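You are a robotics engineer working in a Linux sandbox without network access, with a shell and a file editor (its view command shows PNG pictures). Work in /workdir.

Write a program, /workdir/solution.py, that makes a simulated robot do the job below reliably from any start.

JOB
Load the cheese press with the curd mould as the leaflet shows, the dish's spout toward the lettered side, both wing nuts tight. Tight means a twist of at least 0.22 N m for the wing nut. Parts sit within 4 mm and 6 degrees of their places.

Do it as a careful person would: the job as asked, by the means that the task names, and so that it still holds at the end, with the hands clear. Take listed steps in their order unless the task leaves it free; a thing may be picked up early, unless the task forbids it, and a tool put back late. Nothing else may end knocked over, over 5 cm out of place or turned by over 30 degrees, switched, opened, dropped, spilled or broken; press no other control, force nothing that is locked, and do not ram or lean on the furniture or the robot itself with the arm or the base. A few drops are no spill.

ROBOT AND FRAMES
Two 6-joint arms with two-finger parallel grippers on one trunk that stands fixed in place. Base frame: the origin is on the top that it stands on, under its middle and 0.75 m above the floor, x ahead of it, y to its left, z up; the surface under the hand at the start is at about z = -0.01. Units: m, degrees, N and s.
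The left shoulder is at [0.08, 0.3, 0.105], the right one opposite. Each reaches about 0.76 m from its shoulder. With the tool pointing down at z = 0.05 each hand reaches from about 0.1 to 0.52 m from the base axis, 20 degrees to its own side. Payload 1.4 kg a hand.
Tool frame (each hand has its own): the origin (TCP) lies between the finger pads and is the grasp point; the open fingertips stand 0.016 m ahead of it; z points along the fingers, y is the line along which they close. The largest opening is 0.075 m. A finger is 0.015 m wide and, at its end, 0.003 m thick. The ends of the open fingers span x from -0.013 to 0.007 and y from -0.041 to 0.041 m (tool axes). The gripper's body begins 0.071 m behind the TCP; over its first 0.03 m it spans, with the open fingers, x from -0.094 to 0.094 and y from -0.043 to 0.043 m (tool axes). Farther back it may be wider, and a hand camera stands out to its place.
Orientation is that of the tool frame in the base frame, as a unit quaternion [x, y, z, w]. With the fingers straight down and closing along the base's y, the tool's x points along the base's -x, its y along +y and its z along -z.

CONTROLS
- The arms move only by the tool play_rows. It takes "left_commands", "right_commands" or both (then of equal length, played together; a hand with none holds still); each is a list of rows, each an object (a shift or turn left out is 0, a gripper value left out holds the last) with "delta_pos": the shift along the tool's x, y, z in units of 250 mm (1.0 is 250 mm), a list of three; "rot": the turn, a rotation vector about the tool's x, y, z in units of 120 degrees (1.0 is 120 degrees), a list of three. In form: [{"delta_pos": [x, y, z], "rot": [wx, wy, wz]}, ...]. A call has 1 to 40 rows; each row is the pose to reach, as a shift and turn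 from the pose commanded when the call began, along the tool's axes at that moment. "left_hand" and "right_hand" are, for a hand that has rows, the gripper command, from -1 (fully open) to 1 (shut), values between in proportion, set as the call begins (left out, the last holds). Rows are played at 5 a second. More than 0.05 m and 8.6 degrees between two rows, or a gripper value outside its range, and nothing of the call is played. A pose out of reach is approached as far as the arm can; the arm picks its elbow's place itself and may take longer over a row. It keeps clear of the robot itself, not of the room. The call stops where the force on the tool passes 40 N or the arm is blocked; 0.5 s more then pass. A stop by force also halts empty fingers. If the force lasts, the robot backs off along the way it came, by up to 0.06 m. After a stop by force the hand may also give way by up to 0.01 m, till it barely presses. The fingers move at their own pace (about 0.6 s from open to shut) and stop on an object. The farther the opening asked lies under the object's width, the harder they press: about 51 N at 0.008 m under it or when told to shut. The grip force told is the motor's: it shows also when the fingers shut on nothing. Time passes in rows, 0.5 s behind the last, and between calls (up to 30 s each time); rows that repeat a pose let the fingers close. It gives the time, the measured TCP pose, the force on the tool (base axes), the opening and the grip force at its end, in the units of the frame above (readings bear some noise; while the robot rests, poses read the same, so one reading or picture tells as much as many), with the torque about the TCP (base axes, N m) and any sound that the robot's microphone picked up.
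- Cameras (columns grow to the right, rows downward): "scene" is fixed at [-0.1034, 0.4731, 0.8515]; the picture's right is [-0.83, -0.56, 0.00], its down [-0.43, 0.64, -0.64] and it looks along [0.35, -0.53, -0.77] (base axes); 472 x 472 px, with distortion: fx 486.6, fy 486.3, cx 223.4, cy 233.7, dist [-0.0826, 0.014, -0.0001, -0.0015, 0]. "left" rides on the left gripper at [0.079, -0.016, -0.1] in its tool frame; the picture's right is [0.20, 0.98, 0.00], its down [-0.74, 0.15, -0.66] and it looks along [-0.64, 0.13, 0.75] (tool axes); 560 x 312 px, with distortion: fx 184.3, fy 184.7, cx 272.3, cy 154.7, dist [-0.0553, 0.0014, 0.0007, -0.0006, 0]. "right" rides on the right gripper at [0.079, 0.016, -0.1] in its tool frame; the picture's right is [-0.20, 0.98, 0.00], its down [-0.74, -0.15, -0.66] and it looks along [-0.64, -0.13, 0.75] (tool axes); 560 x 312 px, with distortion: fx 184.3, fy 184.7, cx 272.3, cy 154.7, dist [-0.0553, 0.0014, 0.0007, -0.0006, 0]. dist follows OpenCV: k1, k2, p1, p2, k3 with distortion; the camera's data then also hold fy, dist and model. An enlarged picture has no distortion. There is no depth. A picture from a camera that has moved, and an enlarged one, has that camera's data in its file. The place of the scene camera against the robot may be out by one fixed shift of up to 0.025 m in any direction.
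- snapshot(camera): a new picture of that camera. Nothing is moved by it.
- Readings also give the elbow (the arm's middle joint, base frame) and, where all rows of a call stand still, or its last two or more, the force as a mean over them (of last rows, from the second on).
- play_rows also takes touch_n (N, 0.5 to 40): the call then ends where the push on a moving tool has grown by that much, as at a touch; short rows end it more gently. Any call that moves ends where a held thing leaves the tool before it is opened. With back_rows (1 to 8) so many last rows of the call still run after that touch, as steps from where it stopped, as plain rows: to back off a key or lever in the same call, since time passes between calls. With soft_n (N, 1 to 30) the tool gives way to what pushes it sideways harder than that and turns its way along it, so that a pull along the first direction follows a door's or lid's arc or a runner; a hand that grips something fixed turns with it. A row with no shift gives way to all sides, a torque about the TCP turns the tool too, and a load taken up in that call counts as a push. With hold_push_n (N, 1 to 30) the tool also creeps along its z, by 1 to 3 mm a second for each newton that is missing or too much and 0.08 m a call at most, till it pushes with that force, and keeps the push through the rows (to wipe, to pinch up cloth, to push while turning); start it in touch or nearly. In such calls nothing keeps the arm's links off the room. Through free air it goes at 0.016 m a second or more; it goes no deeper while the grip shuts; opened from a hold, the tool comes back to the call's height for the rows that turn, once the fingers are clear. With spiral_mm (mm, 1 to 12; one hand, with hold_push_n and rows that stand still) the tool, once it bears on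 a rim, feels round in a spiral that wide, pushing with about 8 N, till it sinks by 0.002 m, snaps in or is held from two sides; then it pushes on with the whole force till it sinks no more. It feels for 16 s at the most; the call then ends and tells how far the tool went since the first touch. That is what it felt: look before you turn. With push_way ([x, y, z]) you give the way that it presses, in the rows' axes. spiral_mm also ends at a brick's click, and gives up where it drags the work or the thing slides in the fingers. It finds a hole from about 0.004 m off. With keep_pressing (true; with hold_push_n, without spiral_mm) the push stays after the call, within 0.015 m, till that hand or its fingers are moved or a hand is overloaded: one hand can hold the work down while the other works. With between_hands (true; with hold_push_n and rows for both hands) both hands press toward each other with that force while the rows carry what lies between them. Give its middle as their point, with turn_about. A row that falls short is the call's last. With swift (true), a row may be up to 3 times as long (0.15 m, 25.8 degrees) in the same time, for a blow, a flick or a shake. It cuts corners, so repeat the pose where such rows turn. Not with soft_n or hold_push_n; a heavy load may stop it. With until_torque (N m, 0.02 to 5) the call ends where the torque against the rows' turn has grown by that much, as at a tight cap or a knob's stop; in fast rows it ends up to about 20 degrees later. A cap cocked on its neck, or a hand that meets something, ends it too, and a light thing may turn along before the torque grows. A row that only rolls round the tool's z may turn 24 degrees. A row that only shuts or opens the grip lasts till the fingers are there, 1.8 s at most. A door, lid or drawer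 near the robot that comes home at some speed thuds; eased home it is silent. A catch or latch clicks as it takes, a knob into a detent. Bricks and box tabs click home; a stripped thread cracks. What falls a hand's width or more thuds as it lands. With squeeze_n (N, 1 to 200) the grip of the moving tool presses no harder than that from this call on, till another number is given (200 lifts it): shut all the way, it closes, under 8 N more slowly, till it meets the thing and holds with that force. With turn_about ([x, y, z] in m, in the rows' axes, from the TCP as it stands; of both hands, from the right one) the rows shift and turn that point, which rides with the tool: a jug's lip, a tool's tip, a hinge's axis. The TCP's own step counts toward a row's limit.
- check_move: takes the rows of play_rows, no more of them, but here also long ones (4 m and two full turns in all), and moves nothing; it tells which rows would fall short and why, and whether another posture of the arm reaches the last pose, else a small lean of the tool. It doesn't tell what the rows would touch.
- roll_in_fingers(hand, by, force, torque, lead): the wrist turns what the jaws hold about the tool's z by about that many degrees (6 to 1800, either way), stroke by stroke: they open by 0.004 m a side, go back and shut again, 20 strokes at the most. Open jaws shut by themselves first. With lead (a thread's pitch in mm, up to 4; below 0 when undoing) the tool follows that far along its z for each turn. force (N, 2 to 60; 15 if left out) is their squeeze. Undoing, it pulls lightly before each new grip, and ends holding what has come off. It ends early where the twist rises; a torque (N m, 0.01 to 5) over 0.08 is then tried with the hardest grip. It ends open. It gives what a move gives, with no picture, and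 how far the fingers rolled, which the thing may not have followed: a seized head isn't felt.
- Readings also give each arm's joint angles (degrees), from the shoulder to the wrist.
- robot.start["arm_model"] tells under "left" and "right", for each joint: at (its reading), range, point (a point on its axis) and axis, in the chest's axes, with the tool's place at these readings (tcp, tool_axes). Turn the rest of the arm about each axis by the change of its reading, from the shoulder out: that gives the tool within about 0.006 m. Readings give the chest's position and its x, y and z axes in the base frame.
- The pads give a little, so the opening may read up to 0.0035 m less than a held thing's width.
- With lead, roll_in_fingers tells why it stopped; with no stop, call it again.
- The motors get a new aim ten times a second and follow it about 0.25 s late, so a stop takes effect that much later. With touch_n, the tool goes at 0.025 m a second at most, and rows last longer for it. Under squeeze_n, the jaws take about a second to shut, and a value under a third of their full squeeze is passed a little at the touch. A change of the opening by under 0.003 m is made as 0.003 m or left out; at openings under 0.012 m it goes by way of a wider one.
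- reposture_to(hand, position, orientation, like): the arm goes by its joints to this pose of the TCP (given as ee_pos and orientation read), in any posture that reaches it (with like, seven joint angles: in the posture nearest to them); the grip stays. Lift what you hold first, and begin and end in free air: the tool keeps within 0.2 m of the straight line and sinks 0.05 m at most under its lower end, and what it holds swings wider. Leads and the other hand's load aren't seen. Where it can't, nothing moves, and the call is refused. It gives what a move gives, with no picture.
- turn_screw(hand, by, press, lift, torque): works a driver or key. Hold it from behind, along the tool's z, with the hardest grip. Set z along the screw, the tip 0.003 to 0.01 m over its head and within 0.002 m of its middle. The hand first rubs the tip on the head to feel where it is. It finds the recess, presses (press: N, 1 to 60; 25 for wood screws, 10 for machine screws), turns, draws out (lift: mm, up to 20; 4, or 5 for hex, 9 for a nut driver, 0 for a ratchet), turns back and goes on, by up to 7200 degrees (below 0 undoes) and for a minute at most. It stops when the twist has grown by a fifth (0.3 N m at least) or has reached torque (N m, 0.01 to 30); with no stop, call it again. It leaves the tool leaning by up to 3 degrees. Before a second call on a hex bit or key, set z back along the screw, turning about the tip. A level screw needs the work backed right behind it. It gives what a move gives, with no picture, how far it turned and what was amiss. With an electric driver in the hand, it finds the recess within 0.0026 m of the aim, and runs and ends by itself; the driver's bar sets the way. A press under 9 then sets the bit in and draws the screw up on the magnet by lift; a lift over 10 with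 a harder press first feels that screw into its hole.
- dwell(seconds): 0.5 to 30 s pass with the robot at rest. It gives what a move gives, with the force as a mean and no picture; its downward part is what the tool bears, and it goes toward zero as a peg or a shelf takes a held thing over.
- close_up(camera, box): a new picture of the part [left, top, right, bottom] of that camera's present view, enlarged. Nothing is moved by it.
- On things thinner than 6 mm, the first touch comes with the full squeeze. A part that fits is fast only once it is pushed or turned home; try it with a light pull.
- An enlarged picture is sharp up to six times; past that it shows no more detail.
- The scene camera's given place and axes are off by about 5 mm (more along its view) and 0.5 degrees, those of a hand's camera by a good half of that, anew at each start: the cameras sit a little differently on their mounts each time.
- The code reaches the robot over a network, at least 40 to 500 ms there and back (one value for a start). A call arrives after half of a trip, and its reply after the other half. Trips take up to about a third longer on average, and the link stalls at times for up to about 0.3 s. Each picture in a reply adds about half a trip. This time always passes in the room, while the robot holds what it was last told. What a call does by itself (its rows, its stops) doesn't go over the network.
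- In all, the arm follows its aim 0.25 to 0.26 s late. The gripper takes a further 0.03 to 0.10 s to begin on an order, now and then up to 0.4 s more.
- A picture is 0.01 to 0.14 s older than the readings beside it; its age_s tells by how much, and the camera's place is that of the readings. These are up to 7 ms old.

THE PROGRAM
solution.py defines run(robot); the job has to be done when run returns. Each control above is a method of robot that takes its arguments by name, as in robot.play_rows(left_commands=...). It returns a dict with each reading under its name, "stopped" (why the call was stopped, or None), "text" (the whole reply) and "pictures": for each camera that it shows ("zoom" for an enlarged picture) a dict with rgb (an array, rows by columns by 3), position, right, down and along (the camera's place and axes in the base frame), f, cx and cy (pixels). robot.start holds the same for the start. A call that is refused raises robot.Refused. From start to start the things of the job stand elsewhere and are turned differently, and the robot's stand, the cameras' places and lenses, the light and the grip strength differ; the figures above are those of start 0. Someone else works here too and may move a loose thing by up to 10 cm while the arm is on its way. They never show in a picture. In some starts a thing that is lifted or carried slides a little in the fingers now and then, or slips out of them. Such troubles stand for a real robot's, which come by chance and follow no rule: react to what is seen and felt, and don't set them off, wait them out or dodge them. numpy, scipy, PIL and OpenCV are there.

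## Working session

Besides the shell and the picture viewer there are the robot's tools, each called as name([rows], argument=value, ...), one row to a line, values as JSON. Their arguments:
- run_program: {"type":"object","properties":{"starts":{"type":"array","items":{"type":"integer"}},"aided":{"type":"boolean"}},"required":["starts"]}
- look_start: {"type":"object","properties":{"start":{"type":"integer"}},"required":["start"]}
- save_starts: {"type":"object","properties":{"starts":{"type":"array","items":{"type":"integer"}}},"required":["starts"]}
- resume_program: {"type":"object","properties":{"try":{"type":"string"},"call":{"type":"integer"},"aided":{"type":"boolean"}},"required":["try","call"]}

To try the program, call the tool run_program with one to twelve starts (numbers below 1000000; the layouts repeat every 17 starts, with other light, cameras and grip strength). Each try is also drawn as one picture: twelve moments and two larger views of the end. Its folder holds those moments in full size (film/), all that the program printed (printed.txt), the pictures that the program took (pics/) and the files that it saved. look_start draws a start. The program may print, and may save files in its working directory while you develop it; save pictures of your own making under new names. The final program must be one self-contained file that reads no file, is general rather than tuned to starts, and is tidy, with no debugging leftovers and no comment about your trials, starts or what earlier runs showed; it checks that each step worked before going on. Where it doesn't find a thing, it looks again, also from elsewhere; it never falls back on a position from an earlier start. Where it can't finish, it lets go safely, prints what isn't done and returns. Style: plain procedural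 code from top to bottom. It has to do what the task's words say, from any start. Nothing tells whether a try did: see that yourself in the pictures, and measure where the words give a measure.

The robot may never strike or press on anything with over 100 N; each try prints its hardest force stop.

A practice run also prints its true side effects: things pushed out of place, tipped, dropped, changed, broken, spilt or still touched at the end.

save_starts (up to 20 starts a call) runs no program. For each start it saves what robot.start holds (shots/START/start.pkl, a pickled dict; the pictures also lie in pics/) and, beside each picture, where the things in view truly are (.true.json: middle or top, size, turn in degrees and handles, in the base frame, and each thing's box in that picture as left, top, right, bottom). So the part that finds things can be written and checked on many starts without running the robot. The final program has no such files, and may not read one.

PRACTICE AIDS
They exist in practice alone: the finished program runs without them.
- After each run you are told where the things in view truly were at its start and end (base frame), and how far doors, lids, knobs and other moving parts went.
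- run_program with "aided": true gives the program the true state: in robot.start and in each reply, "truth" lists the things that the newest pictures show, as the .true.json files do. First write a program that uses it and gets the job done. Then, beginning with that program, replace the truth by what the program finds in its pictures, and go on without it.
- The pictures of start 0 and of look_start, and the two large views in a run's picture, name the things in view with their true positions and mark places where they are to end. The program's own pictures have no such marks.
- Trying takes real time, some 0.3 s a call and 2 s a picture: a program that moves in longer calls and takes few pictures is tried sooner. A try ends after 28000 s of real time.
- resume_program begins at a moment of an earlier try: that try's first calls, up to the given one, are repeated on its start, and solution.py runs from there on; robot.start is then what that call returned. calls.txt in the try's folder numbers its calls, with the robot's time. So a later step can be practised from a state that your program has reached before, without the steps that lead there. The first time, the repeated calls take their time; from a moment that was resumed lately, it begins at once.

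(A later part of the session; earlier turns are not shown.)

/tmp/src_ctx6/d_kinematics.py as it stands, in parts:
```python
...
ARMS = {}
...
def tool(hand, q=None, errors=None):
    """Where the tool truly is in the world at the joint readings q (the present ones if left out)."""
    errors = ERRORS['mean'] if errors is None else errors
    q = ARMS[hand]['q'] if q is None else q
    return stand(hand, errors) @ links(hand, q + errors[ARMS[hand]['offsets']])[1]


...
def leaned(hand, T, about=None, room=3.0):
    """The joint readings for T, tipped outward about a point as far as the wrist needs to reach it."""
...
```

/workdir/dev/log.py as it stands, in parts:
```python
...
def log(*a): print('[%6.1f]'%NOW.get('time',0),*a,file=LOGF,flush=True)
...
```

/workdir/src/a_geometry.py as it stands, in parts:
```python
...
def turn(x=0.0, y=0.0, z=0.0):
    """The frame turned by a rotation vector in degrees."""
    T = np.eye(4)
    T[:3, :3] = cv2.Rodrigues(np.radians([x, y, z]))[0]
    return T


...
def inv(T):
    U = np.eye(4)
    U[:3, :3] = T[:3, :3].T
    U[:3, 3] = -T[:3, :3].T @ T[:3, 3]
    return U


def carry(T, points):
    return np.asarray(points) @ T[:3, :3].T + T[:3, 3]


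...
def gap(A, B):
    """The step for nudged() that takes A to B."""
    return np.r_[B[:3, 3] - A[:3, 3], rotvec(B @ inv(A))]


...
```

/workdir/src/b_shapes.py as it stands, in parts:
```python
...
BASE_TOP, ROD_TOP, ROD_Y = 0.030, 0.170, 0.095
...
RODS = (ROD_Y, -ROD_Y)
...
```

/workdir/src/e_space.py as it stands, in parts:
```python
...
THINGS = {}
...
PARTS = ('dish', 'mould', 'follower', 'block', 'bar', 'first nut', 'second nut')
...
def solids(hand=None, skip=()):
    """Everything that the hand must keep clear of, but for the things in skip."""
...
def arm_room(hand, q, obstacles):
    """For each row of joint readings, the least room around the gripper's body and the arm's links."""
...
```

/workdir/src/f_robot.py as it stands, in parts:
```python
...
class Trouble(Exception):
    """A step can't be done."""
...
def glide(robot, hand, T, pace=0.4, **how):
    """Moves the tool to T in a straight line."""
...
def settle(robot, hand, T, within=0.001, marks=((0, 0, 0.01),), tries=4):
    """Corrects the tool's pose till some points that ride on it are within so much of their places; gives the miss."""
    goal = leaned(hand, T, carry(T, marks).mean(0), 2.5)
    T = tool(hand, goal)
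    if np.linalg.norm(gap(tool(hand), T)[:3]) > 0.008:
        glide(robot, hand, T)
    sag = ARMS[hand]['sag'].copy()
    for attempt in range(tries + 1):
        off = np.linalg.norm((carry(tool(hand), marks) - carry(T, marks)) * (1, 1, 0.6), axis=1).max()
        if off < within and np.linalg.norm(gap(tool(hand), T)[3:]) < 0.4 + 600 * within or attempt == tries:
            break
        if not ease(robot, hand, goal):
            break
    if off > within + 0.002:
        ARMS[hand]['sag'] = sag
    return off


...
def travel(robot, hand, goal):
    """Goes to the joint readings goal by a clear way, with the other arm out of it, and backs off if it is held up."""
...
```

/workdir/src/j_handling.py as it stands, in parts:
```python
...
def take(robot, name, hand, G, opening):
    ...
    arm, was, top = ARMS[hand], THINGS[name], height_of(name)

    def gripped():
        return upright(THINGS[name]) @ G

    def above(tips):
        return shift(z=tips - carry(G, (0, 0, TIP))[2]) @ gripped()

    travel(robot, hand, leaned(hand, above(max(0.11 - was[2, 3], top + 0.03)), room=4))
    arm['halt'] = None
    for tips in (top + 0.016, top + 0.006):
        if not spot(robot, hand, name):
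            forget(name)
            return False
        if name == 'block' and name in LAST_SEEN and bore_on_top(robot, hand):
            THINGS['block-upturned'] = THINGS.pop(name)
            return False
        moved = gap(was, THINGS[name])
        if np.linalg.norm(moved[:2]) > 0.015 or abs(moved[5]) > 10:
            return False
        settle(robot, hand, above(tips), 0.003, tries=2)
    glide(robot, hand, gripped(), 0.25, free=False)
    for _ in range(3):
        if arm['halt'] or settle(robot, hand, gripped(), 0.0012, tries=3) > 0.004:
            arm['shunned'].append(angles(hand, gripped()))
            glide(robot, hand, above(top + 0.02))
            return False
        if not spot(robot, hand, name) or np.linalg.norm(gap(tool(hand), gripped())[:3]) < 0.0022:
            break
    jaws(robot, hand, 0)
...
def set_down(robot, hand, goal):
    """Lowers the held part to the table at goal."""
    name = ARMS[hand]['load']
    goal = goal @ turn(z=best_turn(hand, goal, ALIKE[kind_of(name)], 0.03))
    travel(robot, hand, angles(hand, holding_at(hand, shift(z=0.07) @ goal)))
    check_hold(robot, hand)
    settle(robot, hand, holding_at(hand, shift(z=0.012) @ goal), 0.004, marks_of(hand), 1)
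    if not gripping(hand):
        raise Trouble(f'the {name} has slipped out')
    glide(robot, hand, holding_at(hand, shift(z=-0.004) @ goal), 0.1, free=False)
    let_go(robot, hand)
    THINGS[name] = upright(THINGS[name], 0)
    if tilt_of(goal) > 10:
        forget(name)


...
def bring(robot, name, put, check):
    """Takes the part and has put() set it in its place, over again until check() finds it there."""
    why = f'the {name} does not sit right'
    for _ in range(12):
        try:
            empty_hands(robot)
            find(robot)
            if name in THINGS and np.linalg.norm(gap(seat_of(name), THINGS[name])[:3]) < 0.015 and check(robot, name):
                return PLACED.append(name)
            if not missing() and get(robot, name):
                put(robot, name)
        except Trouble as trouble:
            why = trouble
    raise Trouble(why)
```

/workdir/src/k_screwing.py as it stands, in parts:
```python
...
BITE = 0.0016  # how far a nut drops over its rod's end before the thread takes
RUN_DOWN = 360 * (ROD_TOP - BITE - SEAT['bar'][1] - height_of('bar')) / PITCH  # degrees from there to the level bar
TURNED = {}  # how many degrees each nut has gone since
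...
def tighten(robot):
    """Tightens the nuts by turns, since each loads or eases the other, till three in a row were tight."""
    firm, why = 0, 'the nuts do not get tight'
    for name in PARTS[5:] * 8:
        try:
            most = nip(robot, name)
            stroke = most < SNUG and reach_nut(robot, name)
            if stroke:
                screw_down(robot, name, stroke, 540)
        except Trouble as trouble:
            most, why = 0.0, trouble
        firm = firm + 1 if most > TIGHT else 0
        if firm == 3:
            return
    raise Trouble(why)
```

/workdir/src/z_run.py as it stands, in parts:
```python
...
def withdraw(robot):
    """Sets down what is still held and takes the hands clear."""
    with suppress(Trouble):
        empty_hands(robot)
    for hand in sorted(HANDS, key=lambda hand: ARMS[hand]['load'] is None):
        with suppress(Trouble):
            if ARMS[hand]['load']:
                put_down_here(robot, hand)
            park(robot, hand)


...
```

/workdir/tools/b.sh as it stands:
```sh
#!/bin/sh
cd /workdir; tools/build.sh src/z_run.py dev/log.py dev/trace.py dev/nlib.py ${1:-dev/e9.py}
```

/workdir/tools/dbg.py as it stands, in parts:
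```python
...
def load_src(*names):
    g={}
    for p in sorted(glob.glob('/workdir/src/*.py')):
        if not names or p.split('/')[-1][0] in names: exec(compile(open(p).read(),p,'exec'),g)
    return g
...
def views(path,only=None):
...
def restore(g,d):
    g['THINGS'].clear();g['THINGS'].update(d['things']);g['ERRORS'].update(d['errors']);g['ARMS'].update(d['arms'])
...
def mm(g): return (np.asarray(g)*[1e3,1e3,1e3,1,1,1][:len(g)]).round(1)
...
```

```bash
cd /workdir && awk -F'[][]' '$2>345 && $2<376' runs/031_start14/log.txt | cut -c1-150; awk -F'[][]' '$2>448 && $2<467' runs/031_start14/log.txt | cut -c1-150;  awk -F'[][]' '$2>575 && $2<600' runs/031_start15/log.txt | cut -c1-170
```

```text
[ 347.3]   glide right True miss [-16.2   7.   26.    4.9   2.7   1. ] F[ -4. -15.  21.]
[ 357.0]  settle right off 23.6 [-14.7  10.4  22.7   6.7   2.3   1.7]
[ 357.0]   fit_part #53 second nut-lying share 0.49 step [ 0.  -1.4 -3.9 -0.8 -0.6  0.5]
[ 357.0]  observe second nut-lying True [  43.4 -161.8   -0.2] y76.5 t0.1
[ 359.5]   glide right True miss [-12.8  12.1  35.8   8.2   2.    1.1] F[ -5. -21.  29.]
[ 366.8]    note STOP stopped in row 9 (right hand): the force on the tool passed its limit at 42 N (the readings are from after the stop); the comman
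[ 367.6]    steady stopped in row 9 (right hand): the force on the tool passed its limit at 42 N (the readings are from after the stop); the commanded
[ 368.5]  settle right off 28.9 [-11.   15.1  39.1  10.3   0.1   1.8]
[ 371.6]   note STOP stopped in row 13 (right hand): the force on the tool passed its limit at 43 N (the readings are from after the stop); the comman
[ 372.5]   steady stopped in row 13 (right hand): the force on the tool passed its limit at 43 N (the readings are from after the stop); the commanded
[ 373.4]  glide right False miss [-10.1  18.9  64.4  12.8  -0.4   1.8] F[ 1. -6.  6.]
[ 375.5]  glide right True miss [-13.5   9.   23.9   6.3   2.3   1.4] F[ -6. -18.  19.]
[ 375.5] take second nut-lying False
[ 375.5] FOUND [('block', '[ 36.7 -99.9   0. ] y0.0 t0.0'), ('second nut-lying', '[ 349.4 -126.    -0.2] y75.0 t0.1'), ('first nut', '[ 199.4 -150.7  
[ 375.5] raised second nut-lying 19.7 [ 390. -180.   18.] y0.0 t75.0
[ 375.5] best_grip second nut-lying 18.4 left b-35 o60
[ 448.7]  jaws left 0.000 -> 0.0420 56N call 184
[ 451.2]  glide left True miss [-2.6 -1.8 -1.   0.   0.3 -0.3] F[-7.  6. -2.]
[ 451.2]   fit_part #59 second nut-lying share 0.52 step [0.7 0.4 0.1 3.2 1.2 3.2]
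[ 451.2]  check_hold True part [  42.9 -163.3   39.2] y73.9 t3.6
[ 451.2] take second nut-lying True
[ 451.2] TROUBLE the left arm cannot reach so far
[ 453.4] travel left q[ 49.  52.  42.  70.  54. -65.] miss [  2.3   0.7 -12.5   1.1   0.8   0.3]
[ 453.4]  fit_part #60 second nut-lying share 0.59 step [ 0.1  0.1 -0.   0.5 -0.3  0.7]
[ 453.4] check_hold True part [  47.1 -160.7   57.4] y72.0 t1.7
[ 456.1]  glide left True miss [ 0.5  3.8 -7.1  0.6  1.   0.3] F[ 6. -5.  0.]
[ 461.0] settle left off 5.5 [-3.2  0.2 -7.   0.5  0.8 -0.3]
[ 462.9] glide left True miss [ 1.2 -0.   4.8 -0.3  0.   0.3] F[ 3. -2.  0.]
[ 464.3] jaws left 0.060 -> 0.0601 0N call 192
[ 466.8] glide left True miss [-2.3 -0.3 -5.5  0.6  0.7  0.1] F[-3.  2. -2.]
[ 466.8] FOUND [('block', '[ 36.7 -99.9   0. ] y0.0 t0.0'), ('second nut-lying', '[ 352.1 -126.2    0. ] y69.8 t0.0'), ('first nut', '[ 199.4 -150.7  
[ 466.8] raised second nut-lying 17.5 [ 270.  -240.     5.6] y100.0 t0.0
[ 466.8] best_grip second nut-lying 8.7 right b-15 o60
[ 576.1] jaws left 0.060 -> 0.0600 0N call 257
[ 578.6] glide left True miss [ 0.7  0.1  0.2  0.5 -0.1  0.2] F[ 2. -0. -2.]
[ 578.6] forget first nut-lying
[ 578.6]  fit_part #140 first nut share 0.54 step [ 2.3  3.  -0.8  0.   0.1 40.8]
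[ 578.6]  fit_part #140 first nut-lying share 0.23 step [ 13.1  -3.    1.1   0.9   1.6 177.7]
[ 578.6]  fit_part #140 first nut-upturned share 0.29 step [ -3.   -3.8  -3.2  -0.1   0.  -43.2]
[ 578.6] recognise scene first nut [('first nut', '[ 258.3 -113.     0. ] y40.8 t0.0')]
[ 578.6] FOUND [('block', '[ 163.5 -130.7    0. ] y0.0 t0.0'), ('second nut-lying', '[473.2  83.6   0. ] y15.1 t0.0'), ('first nut', '[ 258.3 -113.     0. ] y40.8 t0.0')]
[ 578.6] raised second nut-lying 9.4 [150.  120.    5.6] y-140.0 t0.0
[ 578.6] best_grip second nut-lying 0.7 left b-5 o60
[ 584.3] jaws left 0.060 -> 0.0600 0N call 261
[ 584.3] permitted left True
[ 595.5]  travel left q[28. 45. 37. 83. 92. 40.] miss [ 5.6 -0.8  2.  -0.9 -1.1  0.4]
[ 595.5]   fit_part #141 second nut-lying share 0.05 step [ 3.3  6.3 -0.5  0.6 -0.3 -1.4]
[ 595.5]  observe second nut-lying False [158.1   8.4   0. ] y15.9 t0.0
[ 595.5]   fit_part #142 second nut-lying share 0.23 step [-11.1   5.3  -6.7   2.5  -6.8 167.7]
[ 595.5]  observe second nut-lying False [158.1   8.4   0. ] y15.9 t0.0
[ 595.5]  forget second nut-lying
[ 595.5] take second nut-lying False
[ 595.5]  fit_part #144 second nut share 0.59 step [  0.5   2.3   0.3   0.2  -0.  -18.1]
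[ 595.5]  fit_part #144 second nut-lying share 0.31 step [ 2.2  8.   2.1 -0.1  0.1 72.2]
[ 595.5]  fit_part #144 second nut-upturned share 0.20 step [-2.  -8.6 -1.8  0.  -0.   8.8]
[ 595.5] recognise scene second nut [('second nut', '[144.5 162.3   0. ] y-18.1 t0.0')]
[ 595.5] FOUND [('block', '[ 163.5 -130.7    0. ] y0.0 t0.0'), ('first nut', '[ 258.3 -113.     0. ] y40.8 t0.0'), ('second nut', '[144.5 162.3   0. ] y-18.1 t0.0')]
```

```bash
cd /workdir && awk -F'[][]' '$2>337 && $2<348' runs/031_start14/log.txt | cut -c1-150; cat > /tmp/t.py <<'E'
import sys,time;sys.path.insert(0,'/workdir/tools')
from dbg import *
g=load_src();globals().update({k:v for k,v in g.items() if k not in('mm',)});ims=[];L=[]
V=views('/workdir/runs/031_start14',[])
for n in list(range(48,54))+list(range(61,70)):
    d=V[n];restore(g,d);T=tool('right')
    tops=carry(THINGS['press'],[(0,y,ROD_TOP) for y in RODS])
    print(n,d['tag'],'rod top in tool',mm(carry(inv(T),tops)[1]),'room',mm([arm_room('right',ARMS['right']['q'],solids(skip=['second nut-lying']))]),ARMS['right']['q'].round(0))
print(ARMS['right']['mount'])
E
python3 /tmp/t.py; ls runs/031_start14/film
```

```text
[ 337.5]  glide right True miss [  5.9   0.5 -10.5  -0.4  -0.3   0. ] F[ 4. -1. -5.]
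[ 337.5] take second nut-lying False
[ 337.5] FOUND [('block', '[ 36.7 -99.9   0. ] y0.0 t0.0'), ('second nut-lying', '[ 349.7 -127.2   -0. ] y76.8 t0.1'), ('first nut', '[ 199.4 -150.7  
[ 337.5] raised second nut-lying 17.1 [ 270.  -240.     5.6] y80.0 t0.0
[ 337.5] best_grip second nut-lying 8.3 right b-25 o60
[ 340.6] jaws right 0.060 -> 0.0596 0N call 149
[ 340.6] permitted right True
[ 344.5]  travel right q[ 24.   1. 104.  59.  71. -50.] miss [-13.7  -0.1  -5.7  -0.2   3.3   1. ]
[ 344.5]   fit_part #52 second nut-lying share 0.45 step [ 1.4  1.6 -0.2 -0.8 -1.2  0.7]
[ 344.5]  observe second nut-lying True [  43.2 -162.2    0.1] y77.2 t0.1
[ 347.3]   glide right True miss [-16.2   7.   26.    4.9   2.7   1. ] F[ -4. -15.  21.]
48 scene rod top in tool [  8.  146.5 -16.6] room [95.2] [ 22. -15. 112.  84.  90.  65.]
49 scene rod top in tool [ 637.5   47.8 -171.7] room [85.8] [-130.   11.   67.   81.   90.    0.]
50 right rod top in tool [-53.8  58.8 -42.7] room [28.5] [ 33.  18.  84.  78.  90. -42.]
51 right rod top in tool [ -56.1   60.2 -115.6] room [12.2] [ 33.  19.  98.  62.  90. -41.]
52 right rod top in tool [-80.5  44.9 -17.4] room [45.4] [ 24.   2. 105.  61.  70. -50.]
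53 right rod top in tool [-95.1  44.5 -50.8] room [14.7] [ 24.   0. 118.  46.  65. -50.]
61 right rod top in tool [-61.6  64.3 -44.8] room [29.4] [ 30.   9.  99.  63.  83. -42.]
62 right rod top in tool [-59.2  61.4 -45.5] room [27.1] [ 28.   2. 109.  49.  75. -38.]
63 right rod top in tool [-79.3  64.8 -14.5] room [54.3] [ 18.  -7. 120.  41.  62. -42.]
64 right rod top in tool [-121.5   64.5  -56.8] room [36.7] [ 17.  -3. 131.  27.  59. -47.]
65 right rod top in tool [-146.7   61.4  -77.8] room [21.7] [ 16.   0. 135.  20.  57. -51.]
66 right rod top in tool [-123.4   62.7  -49.8] room [40.4] [ 16.  -4. 130.  30.  57. -51.]
67 right rod top in tool [-202.9   -4.4   60.1] room [86.1] [-12. -13. 128.  71.  51. -98.]
68 right rod top in tool [-146.4   -9.3 -122.5] room [59.7] [ 35.   4. 111.  84. 109. -46.]
69 right rod top in tool [-116.8    6.3 -188.2] room [34.3] [ 33.  10. 121.  68. 108. -42.]
[[-0.206  -0.739  -0.6415  0.0781]
 [ 0.9786 -0.1572 -0.1331  0.0152]
 [-0.0025 -0.6551  0.7555 -0.0997]
 [ 0.      0.      0.      1.    ]]
00_0s.png
01_26s.png
02_77s.png
03_111s.png
04_143s.png
05_180s.png
06_240s.png
07_294s.png
08_372s.png
09_463s.png
10_641s.png
11_657s.png
```

```bash
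cd /workdir && python3 -c "
import cv2
im=cv2.imread('runs/031_start14/film/08_372s.png');print(im.shape);cv2.imwrite('/tmp/a.png',cv2.resize(im,None,fx=2,fy=2,interpolation=cv2.INTER_CUBIC))"; cat src/d_kinematics.py | sed -n 1,115p
```

```text
(400, 640, 3)
# ---------------------------------------------------------------- the arms' reach
# The world's frame is the scene camera's, with the table at z = 0. ERRORS holds
# what is known of the robot's place in it, and for each arm of the shift and the
# joint offsets in its readings; every fit in a hand camera's picture improves it.

HANDS = ('left', 'right')
ARMS = {}
ERRORS = {}


def other_than(hand):
    return HANDS[1 - HANDS.index(hand)]


def learn_arms(start):
    """Takes the link lengths and joint ranges from the robot's own model."""
    of_arm = [0.005, 0.005, 0.003, 0.8, 0.7, 1.3, 2.6, 1.7, 2.5]
    causes = np.diag(np.r_[0.014, 0.014, 0.004, of_arm, of_arm])
    for hand, side, first in zip(HANDS, (1, -1), (3, 12)):
        model = start['arm_model'][hand]
        point = np.array(model['point']) + start['chest position']
        tcp = np.array(model['tcp']) + start['chest position']
        axes, bend_axis = np.array(model['tool_axes']), np.array(model['axis'][5])
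        wrist = point[5] + bend_axis * ((point[6] - point[5]) @ bend_axis)
        fore = point[4] - point[3]
        ARMS[hand] = dict(
            foot=point[0, :2], shoulder=(np.linalg.norm(point[1, :2] - point[0, :2]), point[1, 2]),
            upper=np.linalg.norm(point[3] - point[1]), fore=np.linalg.norm(fore),
            crank=np.degrees(np.arctan2(np.hypot(*fore[:2]), fore[2])) - model['at'][1] - model['at'][3],
            link=np.linalg.norm(wrist - point[4]), wrist=axes @ (wrist - tcp),
            range=np.array(model['range'])[[0, 1, 3, 4, 5, 6]].T, side=side,
            shift=slice(first, first + 3), offsets=slice(first + 3, first + 9))
        # Straight ahead of the shoulder, the readings place the fingertips well in spite of the offsets.
        arm, ahead = ARMS[hand], joints(hand, shift(0.38, 0.3 * side, 0.1) @ DOWN)
        levers = links(hand, ahead + np.eye(6))[1][:, :3, 3] - links(hand, ahead)[1][:3, 3]
        causes[arm['shift']] -= levers.T @ causes[arm['offsets']]
    ERRORS.update(mean=np.r_[0, 0, 0.005, np.zeros(18)], cov=causes @ causes.T)


def links(hand, q):
    """The places of shoulder, elbow and both wrist joints, and the tool's pose, in the robot's frame."""
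    arm = ARMS[hand]
    side, q = arm['side'], np.asarray(q, float)
    swing = np.radians(-side * q[..., :1])
    out = np.concatenate([np.cos(swing), np.sin(swing), 0 * swing], -1)
    places = [np.r_[arm['foot'], arm['shoulder'][1]] + arm['shoulder'][0] * out]
    slopes = np.cumsum(q[..., 1:4], -1) + (0, arm['crank'], 0)
    for k, length in enumerate((arm['upper'], arm['fore'], arm['link'])):
        slope = np.radians(slopes[..., k:k + 1])
        places.append(places[-1] + length * (out * np.sin(slope) + UP * np.cos(slope)))
    T = turns(2, -side * q[..., 0]) @ turns(1, slopes[..., 2]) @ turns(0, side * (90 - q[..., 4])) @ turns(2, -side * q[..., 5])
    T[..., :3, 3] = places[-1] - T[..., :3, :3] @ arm['wrist']
    return np.stack(places, -2), T


def joints(hand, T):
    """The joint angles for tool poses T in the robot's frame."""
    arm = ARMS[hand]
    W = T[..., :3, :3] @ arm['wrist'] + T[..., :3, 3]
    away = W[..., :2] - arm['foot']
    radius = np.linalg.norm(away, axis=-1)
    out = np.concatenate([away / radius[..., None], 0 * W[..., :1]], -1)
    across = np.cross(UP, out)
    x, y, z = (T[..., :3, k] for k in range(3))
    pitch = np.arctan2(np.sum(z * out, -1), z[..., 2]) % (2 * np.pi)
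    bend = np.arcsin(np.clip(np.sum(z * across, -1), -1, 1))
    roll = np.arctan2(np.sum(x * across, -1), np.sum(y * across, -1))
    r = radius - arm['link'] * np.sin(pitch) - arm['shoulder'][0]
    h = W[..., 2] - arm['link'] * np.cos(pitch) - arm['shoulder'][1]
    a, b = arm['upper'], arm['fore']
    stretch = (r * r + h * h - a * a - b * b) / (2 * a * b)
    elbow = np.arccos(np.clip(stretch, -1, 1))
    lift = np.arctan2(r, h) - np.arctan2(b * np.sin(elbow), a + b * np.cos(elbow))
    side, crank = arm['side'], np.radians(arm['crank'])
    return np.degrees(np.stack([-side * np.arctan2(out[..., 1], out[..., 0]), lift, elbow - crank,
                                pitch - lift - elbow + crank, np.pi / 2 + side * bend, -side * roll], -1))


def stand(hand=None, errors=None):
    """The robot's frame in the world, or that of an arm's readings."""
    errors = ERRORS['mean'] if errors is None else errors
    return shift(*errors[:3] + (errors[ARMS[hand]['shift']] if hand else 0))


def tool(hand, q=None, errors=None):
    """Where the tool truly is in the world at the joint readings q (the present ones if left out)."""
    errors = ERRORS['mean'] if errors is None else errors
    q = ARMS[hand]['q'] if q is None else q
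    return stand(hand, errors) @ links(hand, q + errors[ARMS[hand]['offsets']])[1]


def angles(hand, T):
    """The joint readings at which the tool is at the world poses T."""
    return joints(hand, inv(stand(hand)) @ T) - ERRORS['mean'][ARMS[hand]['offsets']]


def spare(hand, q):
    """By how many degrees the joints stay within their ranges, and short of a stretched elbow."""
    low, high = ARMS[hand]['range']
    return np.minimum(q - low - (0, 0, 18, 0, 0, 0), high - q).min(-1)


def bearing(hand, p):
    away = np.asarray(p)[..., :2] - ARMS[hand]['foot'] - ERRORS['mean'][:2]
    return np.degrees(np.arctan2(away[..., 1], away[..., 0]))


def leaned(hand, T, about=None, room=3.0):
    """The joint readings for T, tipped outward about a point as far as the wrist needs to reach it."""
    about = T[:3, 3] if about is None else about
    way = turn(z=bearing(hand, carry(T, ARMS[hand]['wrist'])))
    q = angles(hand, shift(*about) @ way @ turns(1, -np.arange(0, 60.1, 0.5)) @ inv(way) @ shift(*-about) @ T)
    return q[np.argmax(np.minimum(spare(hand, q * (0, 1, 1, 1, 1, 0)), room))]
```

View /tmp/a.png

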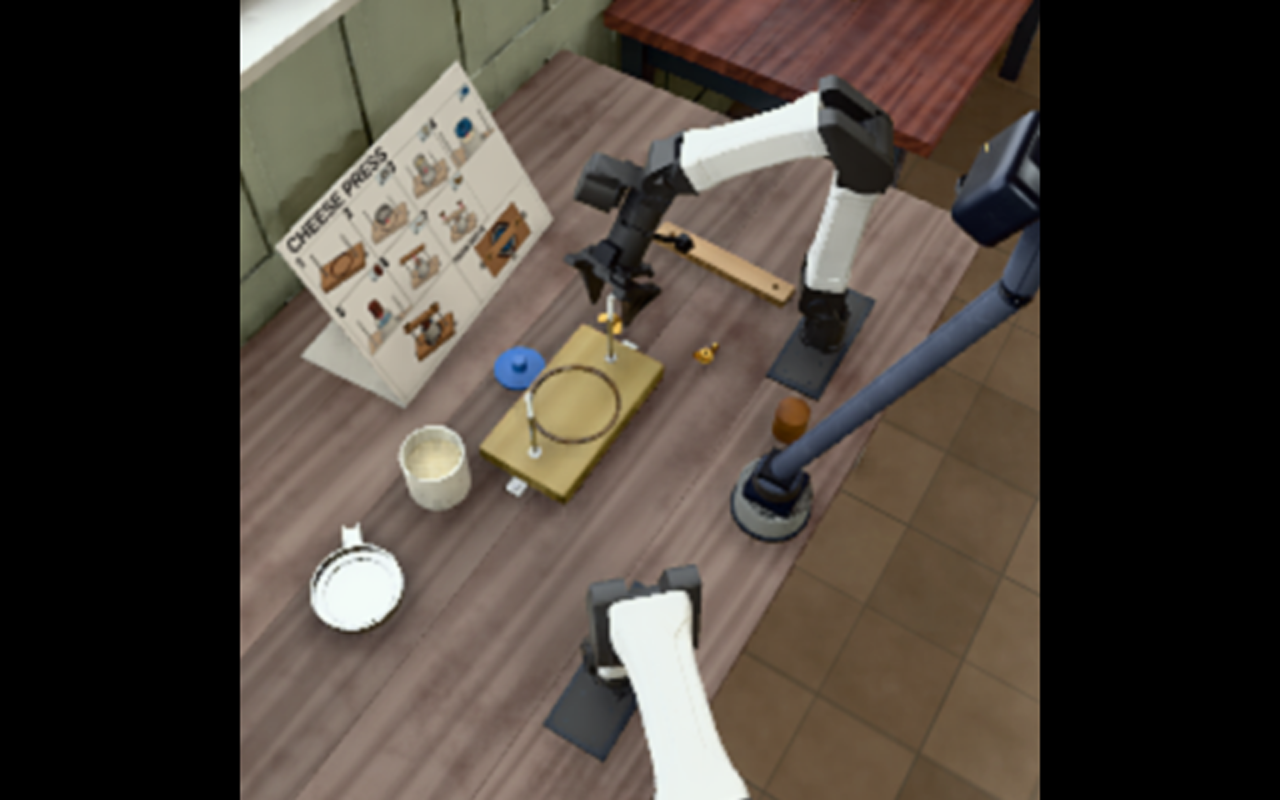

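```bash
cd /workdir && python3 - <<'E'
import re,glob,numpy as np
M=[]
for p in glob.glob('runs/027_start*/log.txt'):
    L=open(p).read().split('\n')
    for a,b in zip(L,L[1:]):
        if ' glide ' in a and ' settle ' in b:
            v=np.array(re.search(r'miss \[([^\]]*)\]',a).group(1).split(),float);f=np.array(re.search(r'F\[([^\]]*)\]',a).group(1).split(),float)
            M.append((np.linalg.norm(v[:3]*(1,1,.6)),np.linalg.norm(f),float(re.search(r'off (\S+)',b).group(1))))
M=np.array(M);print(len(M),np.percentile(M,[50,90,99,100],axis=0).round(1))
E
grep -h "settle" runs/027_start*/log.txt | awk '{for(i=1;i<=NF;i++) if($i=="off" && $(i+1)>4) print}' | cut -c1-120 | head -20
```

```text
400 [[1.5 2.2 1.1]
 [3.  5.8 2.1]
 [5.1 8.3 2.9]
 [8.3 8.5 5.8]]
[ 666.0]   settle right off 5.8 [ 0.9  0.8  9.   1.2 -1.  -0.1]
```

```bash
cd /workdir && python3 - <<'E'
import sys;sys.path.insert(0,'tools');from sub import *
sub('src/f_robot.py',
("""    goal = leaned(hand, T, carry(T, marks).mean(0), 2.5)
    T = tool(hand, goal)
    if np.linalg.norm(gap(tool(hand), T)[:3]) > 0.008:
        glide(robot, hand, T)
    sag = ARMS[hand]['sag'].copy()
""","""    arm, goal = ARMS[hand], leaned(hand, T, carry(T, marks).mean(0), 2.5)
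    T, start, sag = tool(hand, goal), tool(hand), arm['sag'].copy()
    if np.linalg.norm(gap(start, T)[:3]) > 0.008:
        glide(robot, hand, T)
        if np.linalg.norm(gap(tool(hand), T)[:3]) > 0.02:
            arm.update(sag=sag, shunned=arm['shunned'] + [goal])
            glide(robot, hand, start)
            raise Trouble(f'the {hand} arm was held up')
        sag = arm['sag'].copy()
"""),
("""    if off > within + 0.002:
        ARMS[hand]['sag'] = sag
""","""    if off > within + 0.002:
        arm['sag'] = sag
"""))
sub('src/j_handling.py',
("""    travel(robot, hand, leaned(hand, above(max(0.11 - was[2, 3], top + 0.03)), room=4))
    arm['halt'] = None
    for tips in (top + 0.016, top + 0.006):
""","""    heights = max(0.11 - was[2, 3], top + 0.03), top + 0.016, top + 0.006
    travel(robot, hand, leaned(hand, above(heights[0]), room=4))
    arm['halt'] = None
    for tips in heights:
"""),
("""        settle(robot, hand, above(tips), 0.003, tries=2)
""","""        settle(robot, hand, above(tips), 0.003 + 0.03 * (tips - top), tries=2)
"""),
("""    name = ARMS[hand]['load']
    goal = goal @ turn(z=best_turn""","""    name = ARMS[hand]['load']
    if goal is None:
        raise Trouble(f'there is no free place for the {name}')
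    goal = goal @ turn(z=best_turn"""),
("        except Trouble as trouble:\n            why = trouble","        except (Trouble, robot.Refused) as trouble:\n            why = trouble"))
sub('src/k_screwing.py',
("        except Trouble as trouble:","        except (Trouble, robot.Refused) as trouble:"),
("""        if firm == 3:
            return
    raise Trouble(why)
""","""        if firm == 3:
            break
    else:
        raise Trouble(why)
    for name in PARTS[5:]:
        if THINGS[name][2, 3] > ROD_TOP - BITE - 0.002 and TURNED[name] < RUN_DOWN / 2:
            raise Trouble(f'the {name} is stuck above the bar')
"""))
sub('src/z_run.py',("    except Trouble as trouble:","    except (Trouble, robot.Refused) as trouble:"))
s=open('src/z_run.py').read().replace('suppress(Trouble)','suppress(Trouble, robot.Refused)');open('src/z_run.py','w').write(s)
E
tools/b.sh && python3 -c "import solution"; cat tools/brief.sh; rm -rf runs/02[0-6]_*/pics 2>/dev/null; df -h . | tail -1
```

```text
#!/bin/sh
# brief.sh run-number [pattern]
for d in /workdir/runs/$1_*; do echo "== $(basename $d)"; grep -E "${2:-best_grip|take |sink|stir|seated|stopover|lost|STOP|SOUND|steady|CHECK|Error|Trouble}" $d/log.txt | uniq | cut -c1-${3:-130}; done
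/dev/vda        252G  7.0G   75G   9% /
```

run_program(starts=[1,5,20,19,21,26,29,31,18,22,3,33], aided=true)

```text
start 1: the program ran to its end; ended at 2153 s after 741 calls; force stops 1, the hardest at 40 N; side effects: none; picture: runs/032_start1/film.png
truly, at the start (base frame, m): whey dish middle [0.192, 0.458, 0.009], turned 132.0 degrees; curd mould middle [0.208, 0.275, 0.039], turned 108.0 degrees; follower plate middle [0.412, 0.059, 0.013], turned 13.0 degrees; pressure block middle [0.138, -0.126, 0.024], turned -136.0 degrees; press bar middle [0.431, -0.197, 0.008], turned 6.0 degrees; wing nut middle [0.443, 0.232, 0.011], turned -82.0 degrees; wing nut middle [0.606, -0.011, 0.011], turned -149.0 degrees; cheese press leaflet middle [0.653, 0.266, 0.132], turned -97.0 degrees
truly, at the end (base frame, m): whey dish middle [0.314, 0.251, 0.037], turned -95.0 degrees; curd mould middle [0.329, 0.25, 0.07], turned 160.0 degrees; follower plate middle [0.329, 0.251, 0.098], turned 28.0 degrees; pressure block middle [0.328, 0.251, 0.117], turned -71.0 degrees; press bar middle [0.33, 0.252, 0.151], turned -95.0 degrees; wing nut middle [0.337, 0.345, 0.171], turned -22.0 degrees; wing nut middle [0.322, 0.156, 0.172], turned 72.0 degrees

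start 5: the program ran to its end; ended at 1490 s after 610 calls; force stops 1, the hardest at 40 N; side effects: none; picture: runs/032_start5/film.png
truly, at the start (base frame, m): whey dish middle [0.176, 0.524, 0.005], turned 10.0 degrees; curd mould middle [0.41, 0.303, 0.035], turned 160.0 degrees; follower plate middle [0.041, 0.109, 0.009], turned 34.0 degrees; pressure block middle [0.203, 0.071, 0.02], turned -91.0 degrees; press bar middle [0.337, -0.072, 0.004], turned 55.0 degrees; wing nut middle [0.145, 0.236, 0.006], turned -63.0 degrees; wing nut middle [0.348, 0.134, 0.006], turned 21.0 degrees; cheese press leaflet middle [0.611, 0.364, 0.127], turned -90.0 degrees
truly, at the end (base frame, m): whey dish middle [0.263, 0.31, 0.033], turned -96.0 degrees; curd mould middle [0.278, 0.308, 0.066], turned -128.0 degrees; follower plate middle [0.278, 0.308, 0.094], turned 67.0 degrees; pressure block middle [0.279, 0.309, 0.113], turned -59.0 degrees; press bar middle [0.278, 0.308, 0.146], turned -97.0 degrees; wing nut middle [0.267, 0.214, 0.167], turned -177.0 degrees; wing nut middle [0.29, 0.403, 0.167], turned 158.0 degrees

start 20: the program ran to its end; ended at 1531 s after 585 calls; force stops 0; side effects: none; picture: runs/032_start20/film.png
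truly, at the start (base frame, m): whey dish middle [0.345, 0.063, 0.008], turned -79.0 degrees; curd mould middle [0.397, -0.259, 0.038], turned -1.0 degrees; follower plate middle [0.423, -0.554, 0.012], turned -107.0 degrees; pressure block middle [0.381, -0.451, 0.023], turned 60.0 degrees; press bar middle [0.029, -0.546, 0.007], turned -89.0 degrees; wing nut middle [0.367, -0.7, 0.01], turned 50.0 degrees; wing nut middle [0.182, -0.682, 0.01], turned 103.0 degrees
truly, at the end (base frame, m): whey dish middle [0.256, -0.288, 0.036], turned -89.0 degrees; curd mould middle [0.271, -0.288, 0.069], turned 59.0 degrees; follower plate middle [0.27, -0.287, 0.097], turned -65.0 degrees; pressure block middle [0.269, -0.287, 0.116], turned 132.0 degrees; press bar middle [0.269, -0.287, 0.15], turned 91.0 degrees; wing nut middle [0.27, -0.382, 0.171], turned -40.0 degrees; wing nut middle [0.269, -0.192, 0.171], turned 10.0 degrees

start 19: the program ran to its end; ended at 2113 s after 663 calls; force stops 0; side effects: none; picture: runs/032_start19/film.png
truly, at the start (base frame, m): whey dish middle [0.216, 0.334, 0.005], turned 38.0 degrees; curd mould middle [0.416, 0.234, 0.035], turned 81.0 degrees; follower plate middle [0.491, -0.1, 0.009], turned 47.0 degrees; pressure block middle [0.347, -0.135, 0.02], turned -6.0 degrees; press bar middle [0.178, -0.189, 0.004], turned -65.0 degrees; wing nut middle [0.212, 0.042, 0.007], turned -51.0 degrees; wing nut middle [0.286, -0.21, 0.007], turned -45.0 degrees; cheese press leaflet middle [0.605, 0.216, 0.128], turned -78.0 degrees
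truly, at the end (base frame, m): whey dish middle [0.297, 0.092, 0.033], turned -84.0 degrees; curd mould middle [0.311, 0.094, 0.066], turned 37.0 degrees; follower plate middle [0.31, 0.094, 0.094], turned 46.0 degrees; pressure block middle [0.31, 0.095, 0.113], turned -4.0 degrees; press bar middle [0.311, 0.094, 0.147], turned -84.0 degrees; wing nut middle [0.301, 0.188, 0.167], turned -3.0 degrees; wing nut middle [0.322, -0.001, 0.168], turned -109.0 degrees

start 21: the program ran to its end; ended at 739 s after 334 calls; force stops 0; side effects: none; picture: runs/032_start21/film.png
truly, at the start (base frame, m): whey dish middle [0.278, 0.055, 0.007], turned -131.0 degrees; curd mould middle [0.167, -0.159, 0.037], turned -108.0 degrees; follower plate middle [0.471, -0.394, 0.011], turned 101.0 degrees; pressure block middle [0.163, -0.571, 0.022], turned 123.0 degrees; press bar middle [0.224, -0.468, 0.006], turned -5.0 degrees; wing nut middle [0.429, -0.191, 0.009], turned 112.0 degrees; wing nut middle [0.434, -0.576, 0.009], turned 146.0 degrees
truly, at the end (base frame, m): whey dish middle [0.314, -0.253, 0.035], turned -84.0 degrees; curd mould middle [0.327, -0.251, 0.068], turned -172.0 degrees; follower plate middle [0.327, -0.252, 0.096], turned 85.0 degrees; pressure block middle [0.1, -0.534, 0.021], turned 24.0 degrees; press bar middle [0.224, -0.467, 0.006], turned -5.0 degrees; wing nut middle [0.429, -0.191, 0.009], turned 112.0 degrees; wing nut middle [0.434, -0.576, 0.009], turned 146.0 degrees
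Stopped, because the block is out of reach. Not done: placing the block, placing the bar, placing the first nut, placing the second nut, tightening the nuts.

start 26: the program ran to its end; ended at 1859 s after 603 calls; force stops 0; side effects: none; picture: runs/032_start26/film.png
truly, at the start (base frame, m): whey dish middle [0.268, 0.385, 0.007], turned -104.0 degrees; curd mould middle [0.404, 0.231, 0.037], turned -8.0 degrees; follower plate middle [0.158, 0.162, 0.011], turned -61.0 degrees; pressure block middle [0.452, -0.141, 0.022], turned -19.0 degrees; press bar middle [0.398, -0.293, 0.006], turned -138.0 degrees; wing nut middle [0.32, -0.112, 0.008], turned 109.0 degrees; wing nut middle [0.137, -0.003, 0.008], turned 156.0 degrees; cheese press leaflet middle [0.602, 0.217, 0.129], turned -76.0 degrees
truly, at the end (base frame, m): whey dish middle [0.28, 0.113, 0.035], turned -83.0 degrees; curd mould middle [0.294, 0.114, 0.068], turned -103.0 degrees; follower plate middle [0.294, 0.114, 0.096], turned 57.0 degrees; pressure block middle [0.295, 0.115, 0.115], turned -28.0 degrees; press bar middle [0.294, 0.114, 0.149], turned -84.0 degrees; wing nut middle [0.285, 0.208, 0.169], turned -75.0 degrees; wing nut middle [0.305, 0.019, 0.169], turned 148.0 degrees

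start 29: the program ran to its end; ended at 1659 s after 617 calls; force stops 0; side effects: none; picture: runs/032_start29/film.png
truly, at the start (base frame, m): whey dish middle [0.257, 0.326, 0.005], turned -132.0 degrees; curd mould middle [0.432, 0.342, 0.035], turned -54.0 degrees; follower plate middle [0.221, -0.193, 0.009], turned 62.0 degrees; pressure block middle [0.469, -0.024, 0.02], turned -56.0 degrees; press bar middle [0.263, -0.34, 0.004], turned 14.0 degrees; wing nut middle [0.055, 0.079, 0.006], turned -120.0 degrees; wing nut middle [0.383, -0.253, 0.006], turned 179.0 degrees; cheese press leaflet middle [0.641, 0.103, 0.127], turned -94.0 degrees
truly, at the end (base frame, m): whey dish middle [0.281, 0.055, 0.033], turned -91.0 degrees; curd mould middle [0.296, 0.055, 0.066], turned -106.0 degrees; follower plate middle [0.295, 0.055, 0.094], turned -9.0 degrees; pressure block middle [0.294, 0.054, 0.113], turned -37.0 degrees; press bar middle [0.294, 0.055, 0.147], turned 89.0 degrees; wing nut middle [0.296, 0.15, 0.167], turned 125.0 degrees; wing nut middle [0.294, -0.04, 0.167], turned -2.0 degrees

start 31: the program ran to its end; ended at 2536 s after 908 calls; force stops 0; side effects: none; picture: runs/032_start31/film.png
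truly, at the start (base frame, m): whey dish middle [0.407, 0.375, 0.005], turned 44.0 degrees; curd mould middle [0.403, 0.202, 0.035], turned 90.0 degrees; follower plate middle [0.416, -0.012, 0.009], turned 60.0 degrees; pressure block middle [0.032, -0.123, 0.02], turned 11.0 degrees; press bar middle [0.255, -0.346, 0.004], turned -4.0 degrees; wing nut middle [0.392, -0.185, 0.007], turned 37.0 degrees; cheese press leaflet middle [0.624, -0.076, 0.128], turned -87.0 degrees
truly, at the end (base frame, m): whey dish middle [0.29, 0.013, 0.033], turned -92.0 degrees; curd mould middle [0.304, 0.013, 0.066], turned 50.0 degrees; follower plate middle [0.303, 0.013, 0.094], turned -74.0 degrees; pressure block middle [0.303, 0.013, 0.113], turned 29.0 degrees; press bar middle [0.305, 0.014, 0.147], turned 88.0 degrees; wing nut middle [0.308, 0.108, 0.168], turned 116.0 degrees; wing nut middle [0.302, -0.082, 0.168], turned -119.0 degrees

start 18: the program ran to its end; ended at 2034 s after 775 calls; force stops 0; side effects: none; picture: runs/032_start18/film.png
truly, at the start (base frame, m): whey dish middle [0.192, 0.458, 0.009], turned 132.0 degrees; curd mould middle [0.208, 0.275, 0.039], turned 108.0 degrees; follower plate middle [0.412, 0.059, 0.013], turned 13.0 degrees; pressure block middle [0.138, -0.126, 0.024], turned -136.0 degrees; press bar middle [0.431, -0.197, 0.008], turned 6.0 degrees; wing nut middle [0.443, 0.232, 0.011], turned -82.0 degrees; wing nut middle [0.606, -0.011, 0.011], turned -149.0 degrees; cheese press leaflet middle [0.653, 0.266, 0.132], turned -97.0 degrees
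truly, at the end (base frame, m): whey dish middle [0.315, 0.252, 0.037], turned -95.0 degrees; curd mould middle [0.33, 0.25, 0.07], turned 176.0 degrees; follower plate middle [0.33, 0.25, 0.098], turned 28.0 degrees; pressure block middle [0.329, 0.25, 0.117], turned -71.0 degrees; press bar middle [0.33, 0.252, 0.151], turned -95.0 degrees; wing nut middle [0.337, 0.345, 0.171], turned -24.0 degrees; wing nut middle [0.322, 0.156, 0.172], turned 33.0 degrees

start 22: the program ran to its end; ended at 1449 s after 602 calls; force stops 0; side effects: none; picture: runs/032_start22/film.png
truly, at the start (base frame, m): whey dish middle [0.176, 0.524, 0.005], turned 10.0 degrees; curd mould middle [0.41, 0.303, 0.035], turned 160.0 degrees; follower plate middle [0.041, 0.109, 0.009], turned 34.0 degrees; pressure block middle [0.203, 0.071, 0.02], turned -91.0 degrees; press bar middle [0.337, -0.072, 0.004], turned 55.0 degrees; wing nut middle [0.348, 0.134, 0.006], turned 21.0 degrees; cheese press leaflet middle [0.611, 0.364, 0.127], turned -90.0 degrees
truly, at the end (base frame, m): whey dish middle [0.264, 0.31, 0.033], turned -97.0 degrees; curd mould middle [0.28, 0.308, 0.066], turned -127.0 degrees; follower plate middle [0.281, 0.308, 0.094], turned 37.0 degrees; pressure block middle [0.28, 0.308, 0.113], turned -28.0 degrees; press bar middle [0.279, 0.309, 0.146], turned -97.0 degrees; wing nut middle [0.267, 0.214, 0.167], turned 145.0 degrees; wing nut middle [0.29, 0.403, 0.167], turned 134.0 degrees; tine block middle [0.243, -0.906, 0.01], turned -97.0 degrees

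start 3: the program ran to its end; ended at 1766 s after 595 calls; force stops 0; side effects: none; picture: runs/032_start3/film.png
truly, at the start (base frame, m): whey dish middle [0.345, 0.063, 0.008], turned -79.0 degrees; curd mould middle [0.397, -0.259, 0.038], turned -1.0 degrees; follower plate middle [0.423, -0.554, 0.012], turned -107.0 degrees; pressure block middle [0.381, -0.451, 0.023], turned 60.0 degrees; press bar middle [0.029, -0.546, 0.007], turned -89.0 degrees; wing nut middle [0.367, -0.7, 0.01], turned 50.0 degrees; wing nut middle [0.182, -0.682, 0.01], turned 103.0 degrees
truly, at the end (base frame, m): whey dish middle [0.255, -0.288, 0.036], turned -90.0 degrees; curd mould middle [0.269, -0.288, 0.069], turned 125.0 degrees; follower plate middle [0.269, -0.287, 0.097], turned -66.0 degrees; pressure block middle [0.27, -0.287, 0.116], turned 131.0 degrees; press bar middle [0.269, -0.287, 0.15], turned 90.0 degrees; wing nut middle [0.27, -0.382, 0.171], turned -10.0 degrees; wing nut middle [0.269, -0.192, 0.171], turned -12.0 degrees

start 33: the program ran to its end; ended at 1940 s after 687 calls; force stops 0; side effects: none; picture: runs/032_start33/film.png
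truly, at the start (base frame, m): whey dish middle [0.235, 0.25, 0.007], turned 158.0 degrees; curd mould middle [0.464, 0.056, 0.037], turned 36.0 degrees; follower plate middle [0.442, -0.161, 0.011], turned 12.0 degrees; pressure block middle [0.135, 0.031, 0.022], turned 27.0 degrees; press bar middle [0.249, -0.243, 0.006], turned 167.0 degrees; wing nut middle [0.261, -0.151, 0.009], turned 7.0 degrees; wing nut middle [0.211, -0.008, 0.009], turned -73.0 degrees; cheese press leaflet middle [0.662, 0.053, 0.13], turned -87.0 degrees
truly, at the end (base frame, m): whey dish middle [0.288, 0.032, 0.035], turned -88.0 degrees; curd mould middle [0.302, 0.031, 0.068], turned 26.0 degrees; follower plate middle [0.303, 0.031, 0.096], turned 46.0 degrees; pressure block middle [0.303, 0.031, 0.115], turned 29.0 degrees; press bar middle [0.302, 0.032, 0.149], turned -89.0 degrees; wing nut middle [0.305, -0.062, 0.17], turned -76.0 degrees; wing nut middle [0.3, 0.128, 0.169], turned -29.0 degrees
```

```bash
cd /workdir; tools/brief.sh 032 "TROUBLE|STOP .*limit|ALL DONE|Error|take .* False|raised|forget|nip " 140
```

```text
== 032_start1
[  65.1]   forget mould
[  65.1]  take mould False
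[ 313.9] TROUBLE the dish does not go into its place
[1704.7]   note STOP stopped in row 1 (left hand): the force on the tool passed its limit at 40 N (the readings are from after the stop); th
[2016.1]  nip first nut 0.56
[2078.5]  nip second nut 0.60
[2139.9]  nip first nut 0.50
[2139.9] tighten ALL DONE
== 032_start18
[ 302.7] TROUBLE the left arm was stopped
[ 302.7]  forget mould
[ 345.3]  take mould False
[ 345.3]  forget mould
[ 750.0] TROUBLE the right arm was stopped
[ 750.0]  forget bar
[1533.0] TROUBLE the second nut cannot be brought over its place
[1983.6]  nip first nut 0.54
[2003.8]  nip second nut 0.54
[2022.8]  nip first nut 0.51
[2022.8] tighten ALL DONE
== 032_start19
[ 332.7]   forget follower
[ 332.7]  take follower False
[ 525.4]  take block False
[ 525.4]  forget block
[2004.7]  nip first nut 0.52
[2052.5]  nip second nut 0.52
[2099.3]  nip first nut 0.70
[2099.3] tighten ALL DONE
== 032_start20
[1477.5]  nip first nut 0.49
[1498.9]  nip second nut 0.54
[1519.1]  nip first nut 0.51
[1519.1] tighten ALL DONE
== 032_start21
[ 422.6] TROUBLE the right arm was stopped
[ 422.6]  forget block
[ 538.4]  raised block-lying 2.7 [270.  240.   24.4] y40.0 t80.0
[ 559.3]   forget block-lying
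[ 559.3]  take block-lying False
[ 567.6]  raised block-lying 2.5 [330.  300.   24.4] y-40.0 t80.0
[ 586.8]   forget block-lying
[ 586.8]  take block-lying False
[ 595.4]  raised block-lying 2.8 [330.  180.   24.4] y20.0 t80.0
[ 609.3]   forget block-lying
[ 609.3]  take block-lying False
[ 617.9]  raised block-lying 2.6 [330.  180.   24.4] y20.0 t80.0
[ 636.1]   forget block-lying
[ 636.1]  take block-lying False
[ 644.6]  raised block-lying 3.0 [330.  300.   24.4] y-60.0 t80.0
[ 671.5]   forget block-lying
[ 671.5]  take block-lying False
[ 701.9] TROUBLE the block is out of reach
== 032_start22
[1400.5]  nip first nut 0.53
[1418.3]  nip second nut 0.51
[1437.2]  nip first nut 0.53
[1437.2] tighten ALL DONE
== 032_start26
[ 452.7]  take block False
[ 452.7]  forget block
[1791.8]  nip first nut 0.56
[1821.3]  nip second nut 0.53
[1844.0]  nip first nut 0.51
[1844.0] tighten ALL DONE
== 032_start29
[ 635.8]  take first nut False
[ 639.5]  take first nut False
[ 655.0]  take first nut False
[1597.6]  nip first nut 0.57
[1628.2]  nip second nut 0.52
[1646.5]  nip first nut 0.57
[1646.5] tighten ALL DONE
== 032_start3
[ 207.3]   forget mould
[ 207.3]  take mould False
[1687.5]  nip first nut 0.47
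[1716.6]  nip second nut 0.52
[1753.8]  nip first nut 0.48
[1753.8] tighten ALL DONE
== 032_start31
[ 926.5] TROUBLE the bar does not go into its place
[ 974.8] TROUBLE the bar has slipped
[1288.4] TROUBLE the bar does not go into its place
[2426.9]  nip first nut 0.52
[2482.3]  nip second nut 0.58
[2523.5]  nip first nut 0.51
[2523.5] tighten ALL DONE
== 032_start33
[ 100.8]   forget dish
[ 100.8]  take dish False
[1828.8]  nip first nut 0.66
[1878.4]  nip second nut 0.52
[1926.6]  nip first nut 0.58
[1926.6] tighten ALL DONE
== 032_start5
[ 262.2]   forget block
[ 262.2]  take block False
[ 587.4]   note STOP stopped in row 16 (left hand): the force on the tool passed its limit at 40 N (the readings are from after the stop); t
[1440.9]  nip first nut 0.51
[1461.8]  nip second nut 0.52
[1479.2]  nip first nut 0.55
[1479.2] tighten ALL DONE
```

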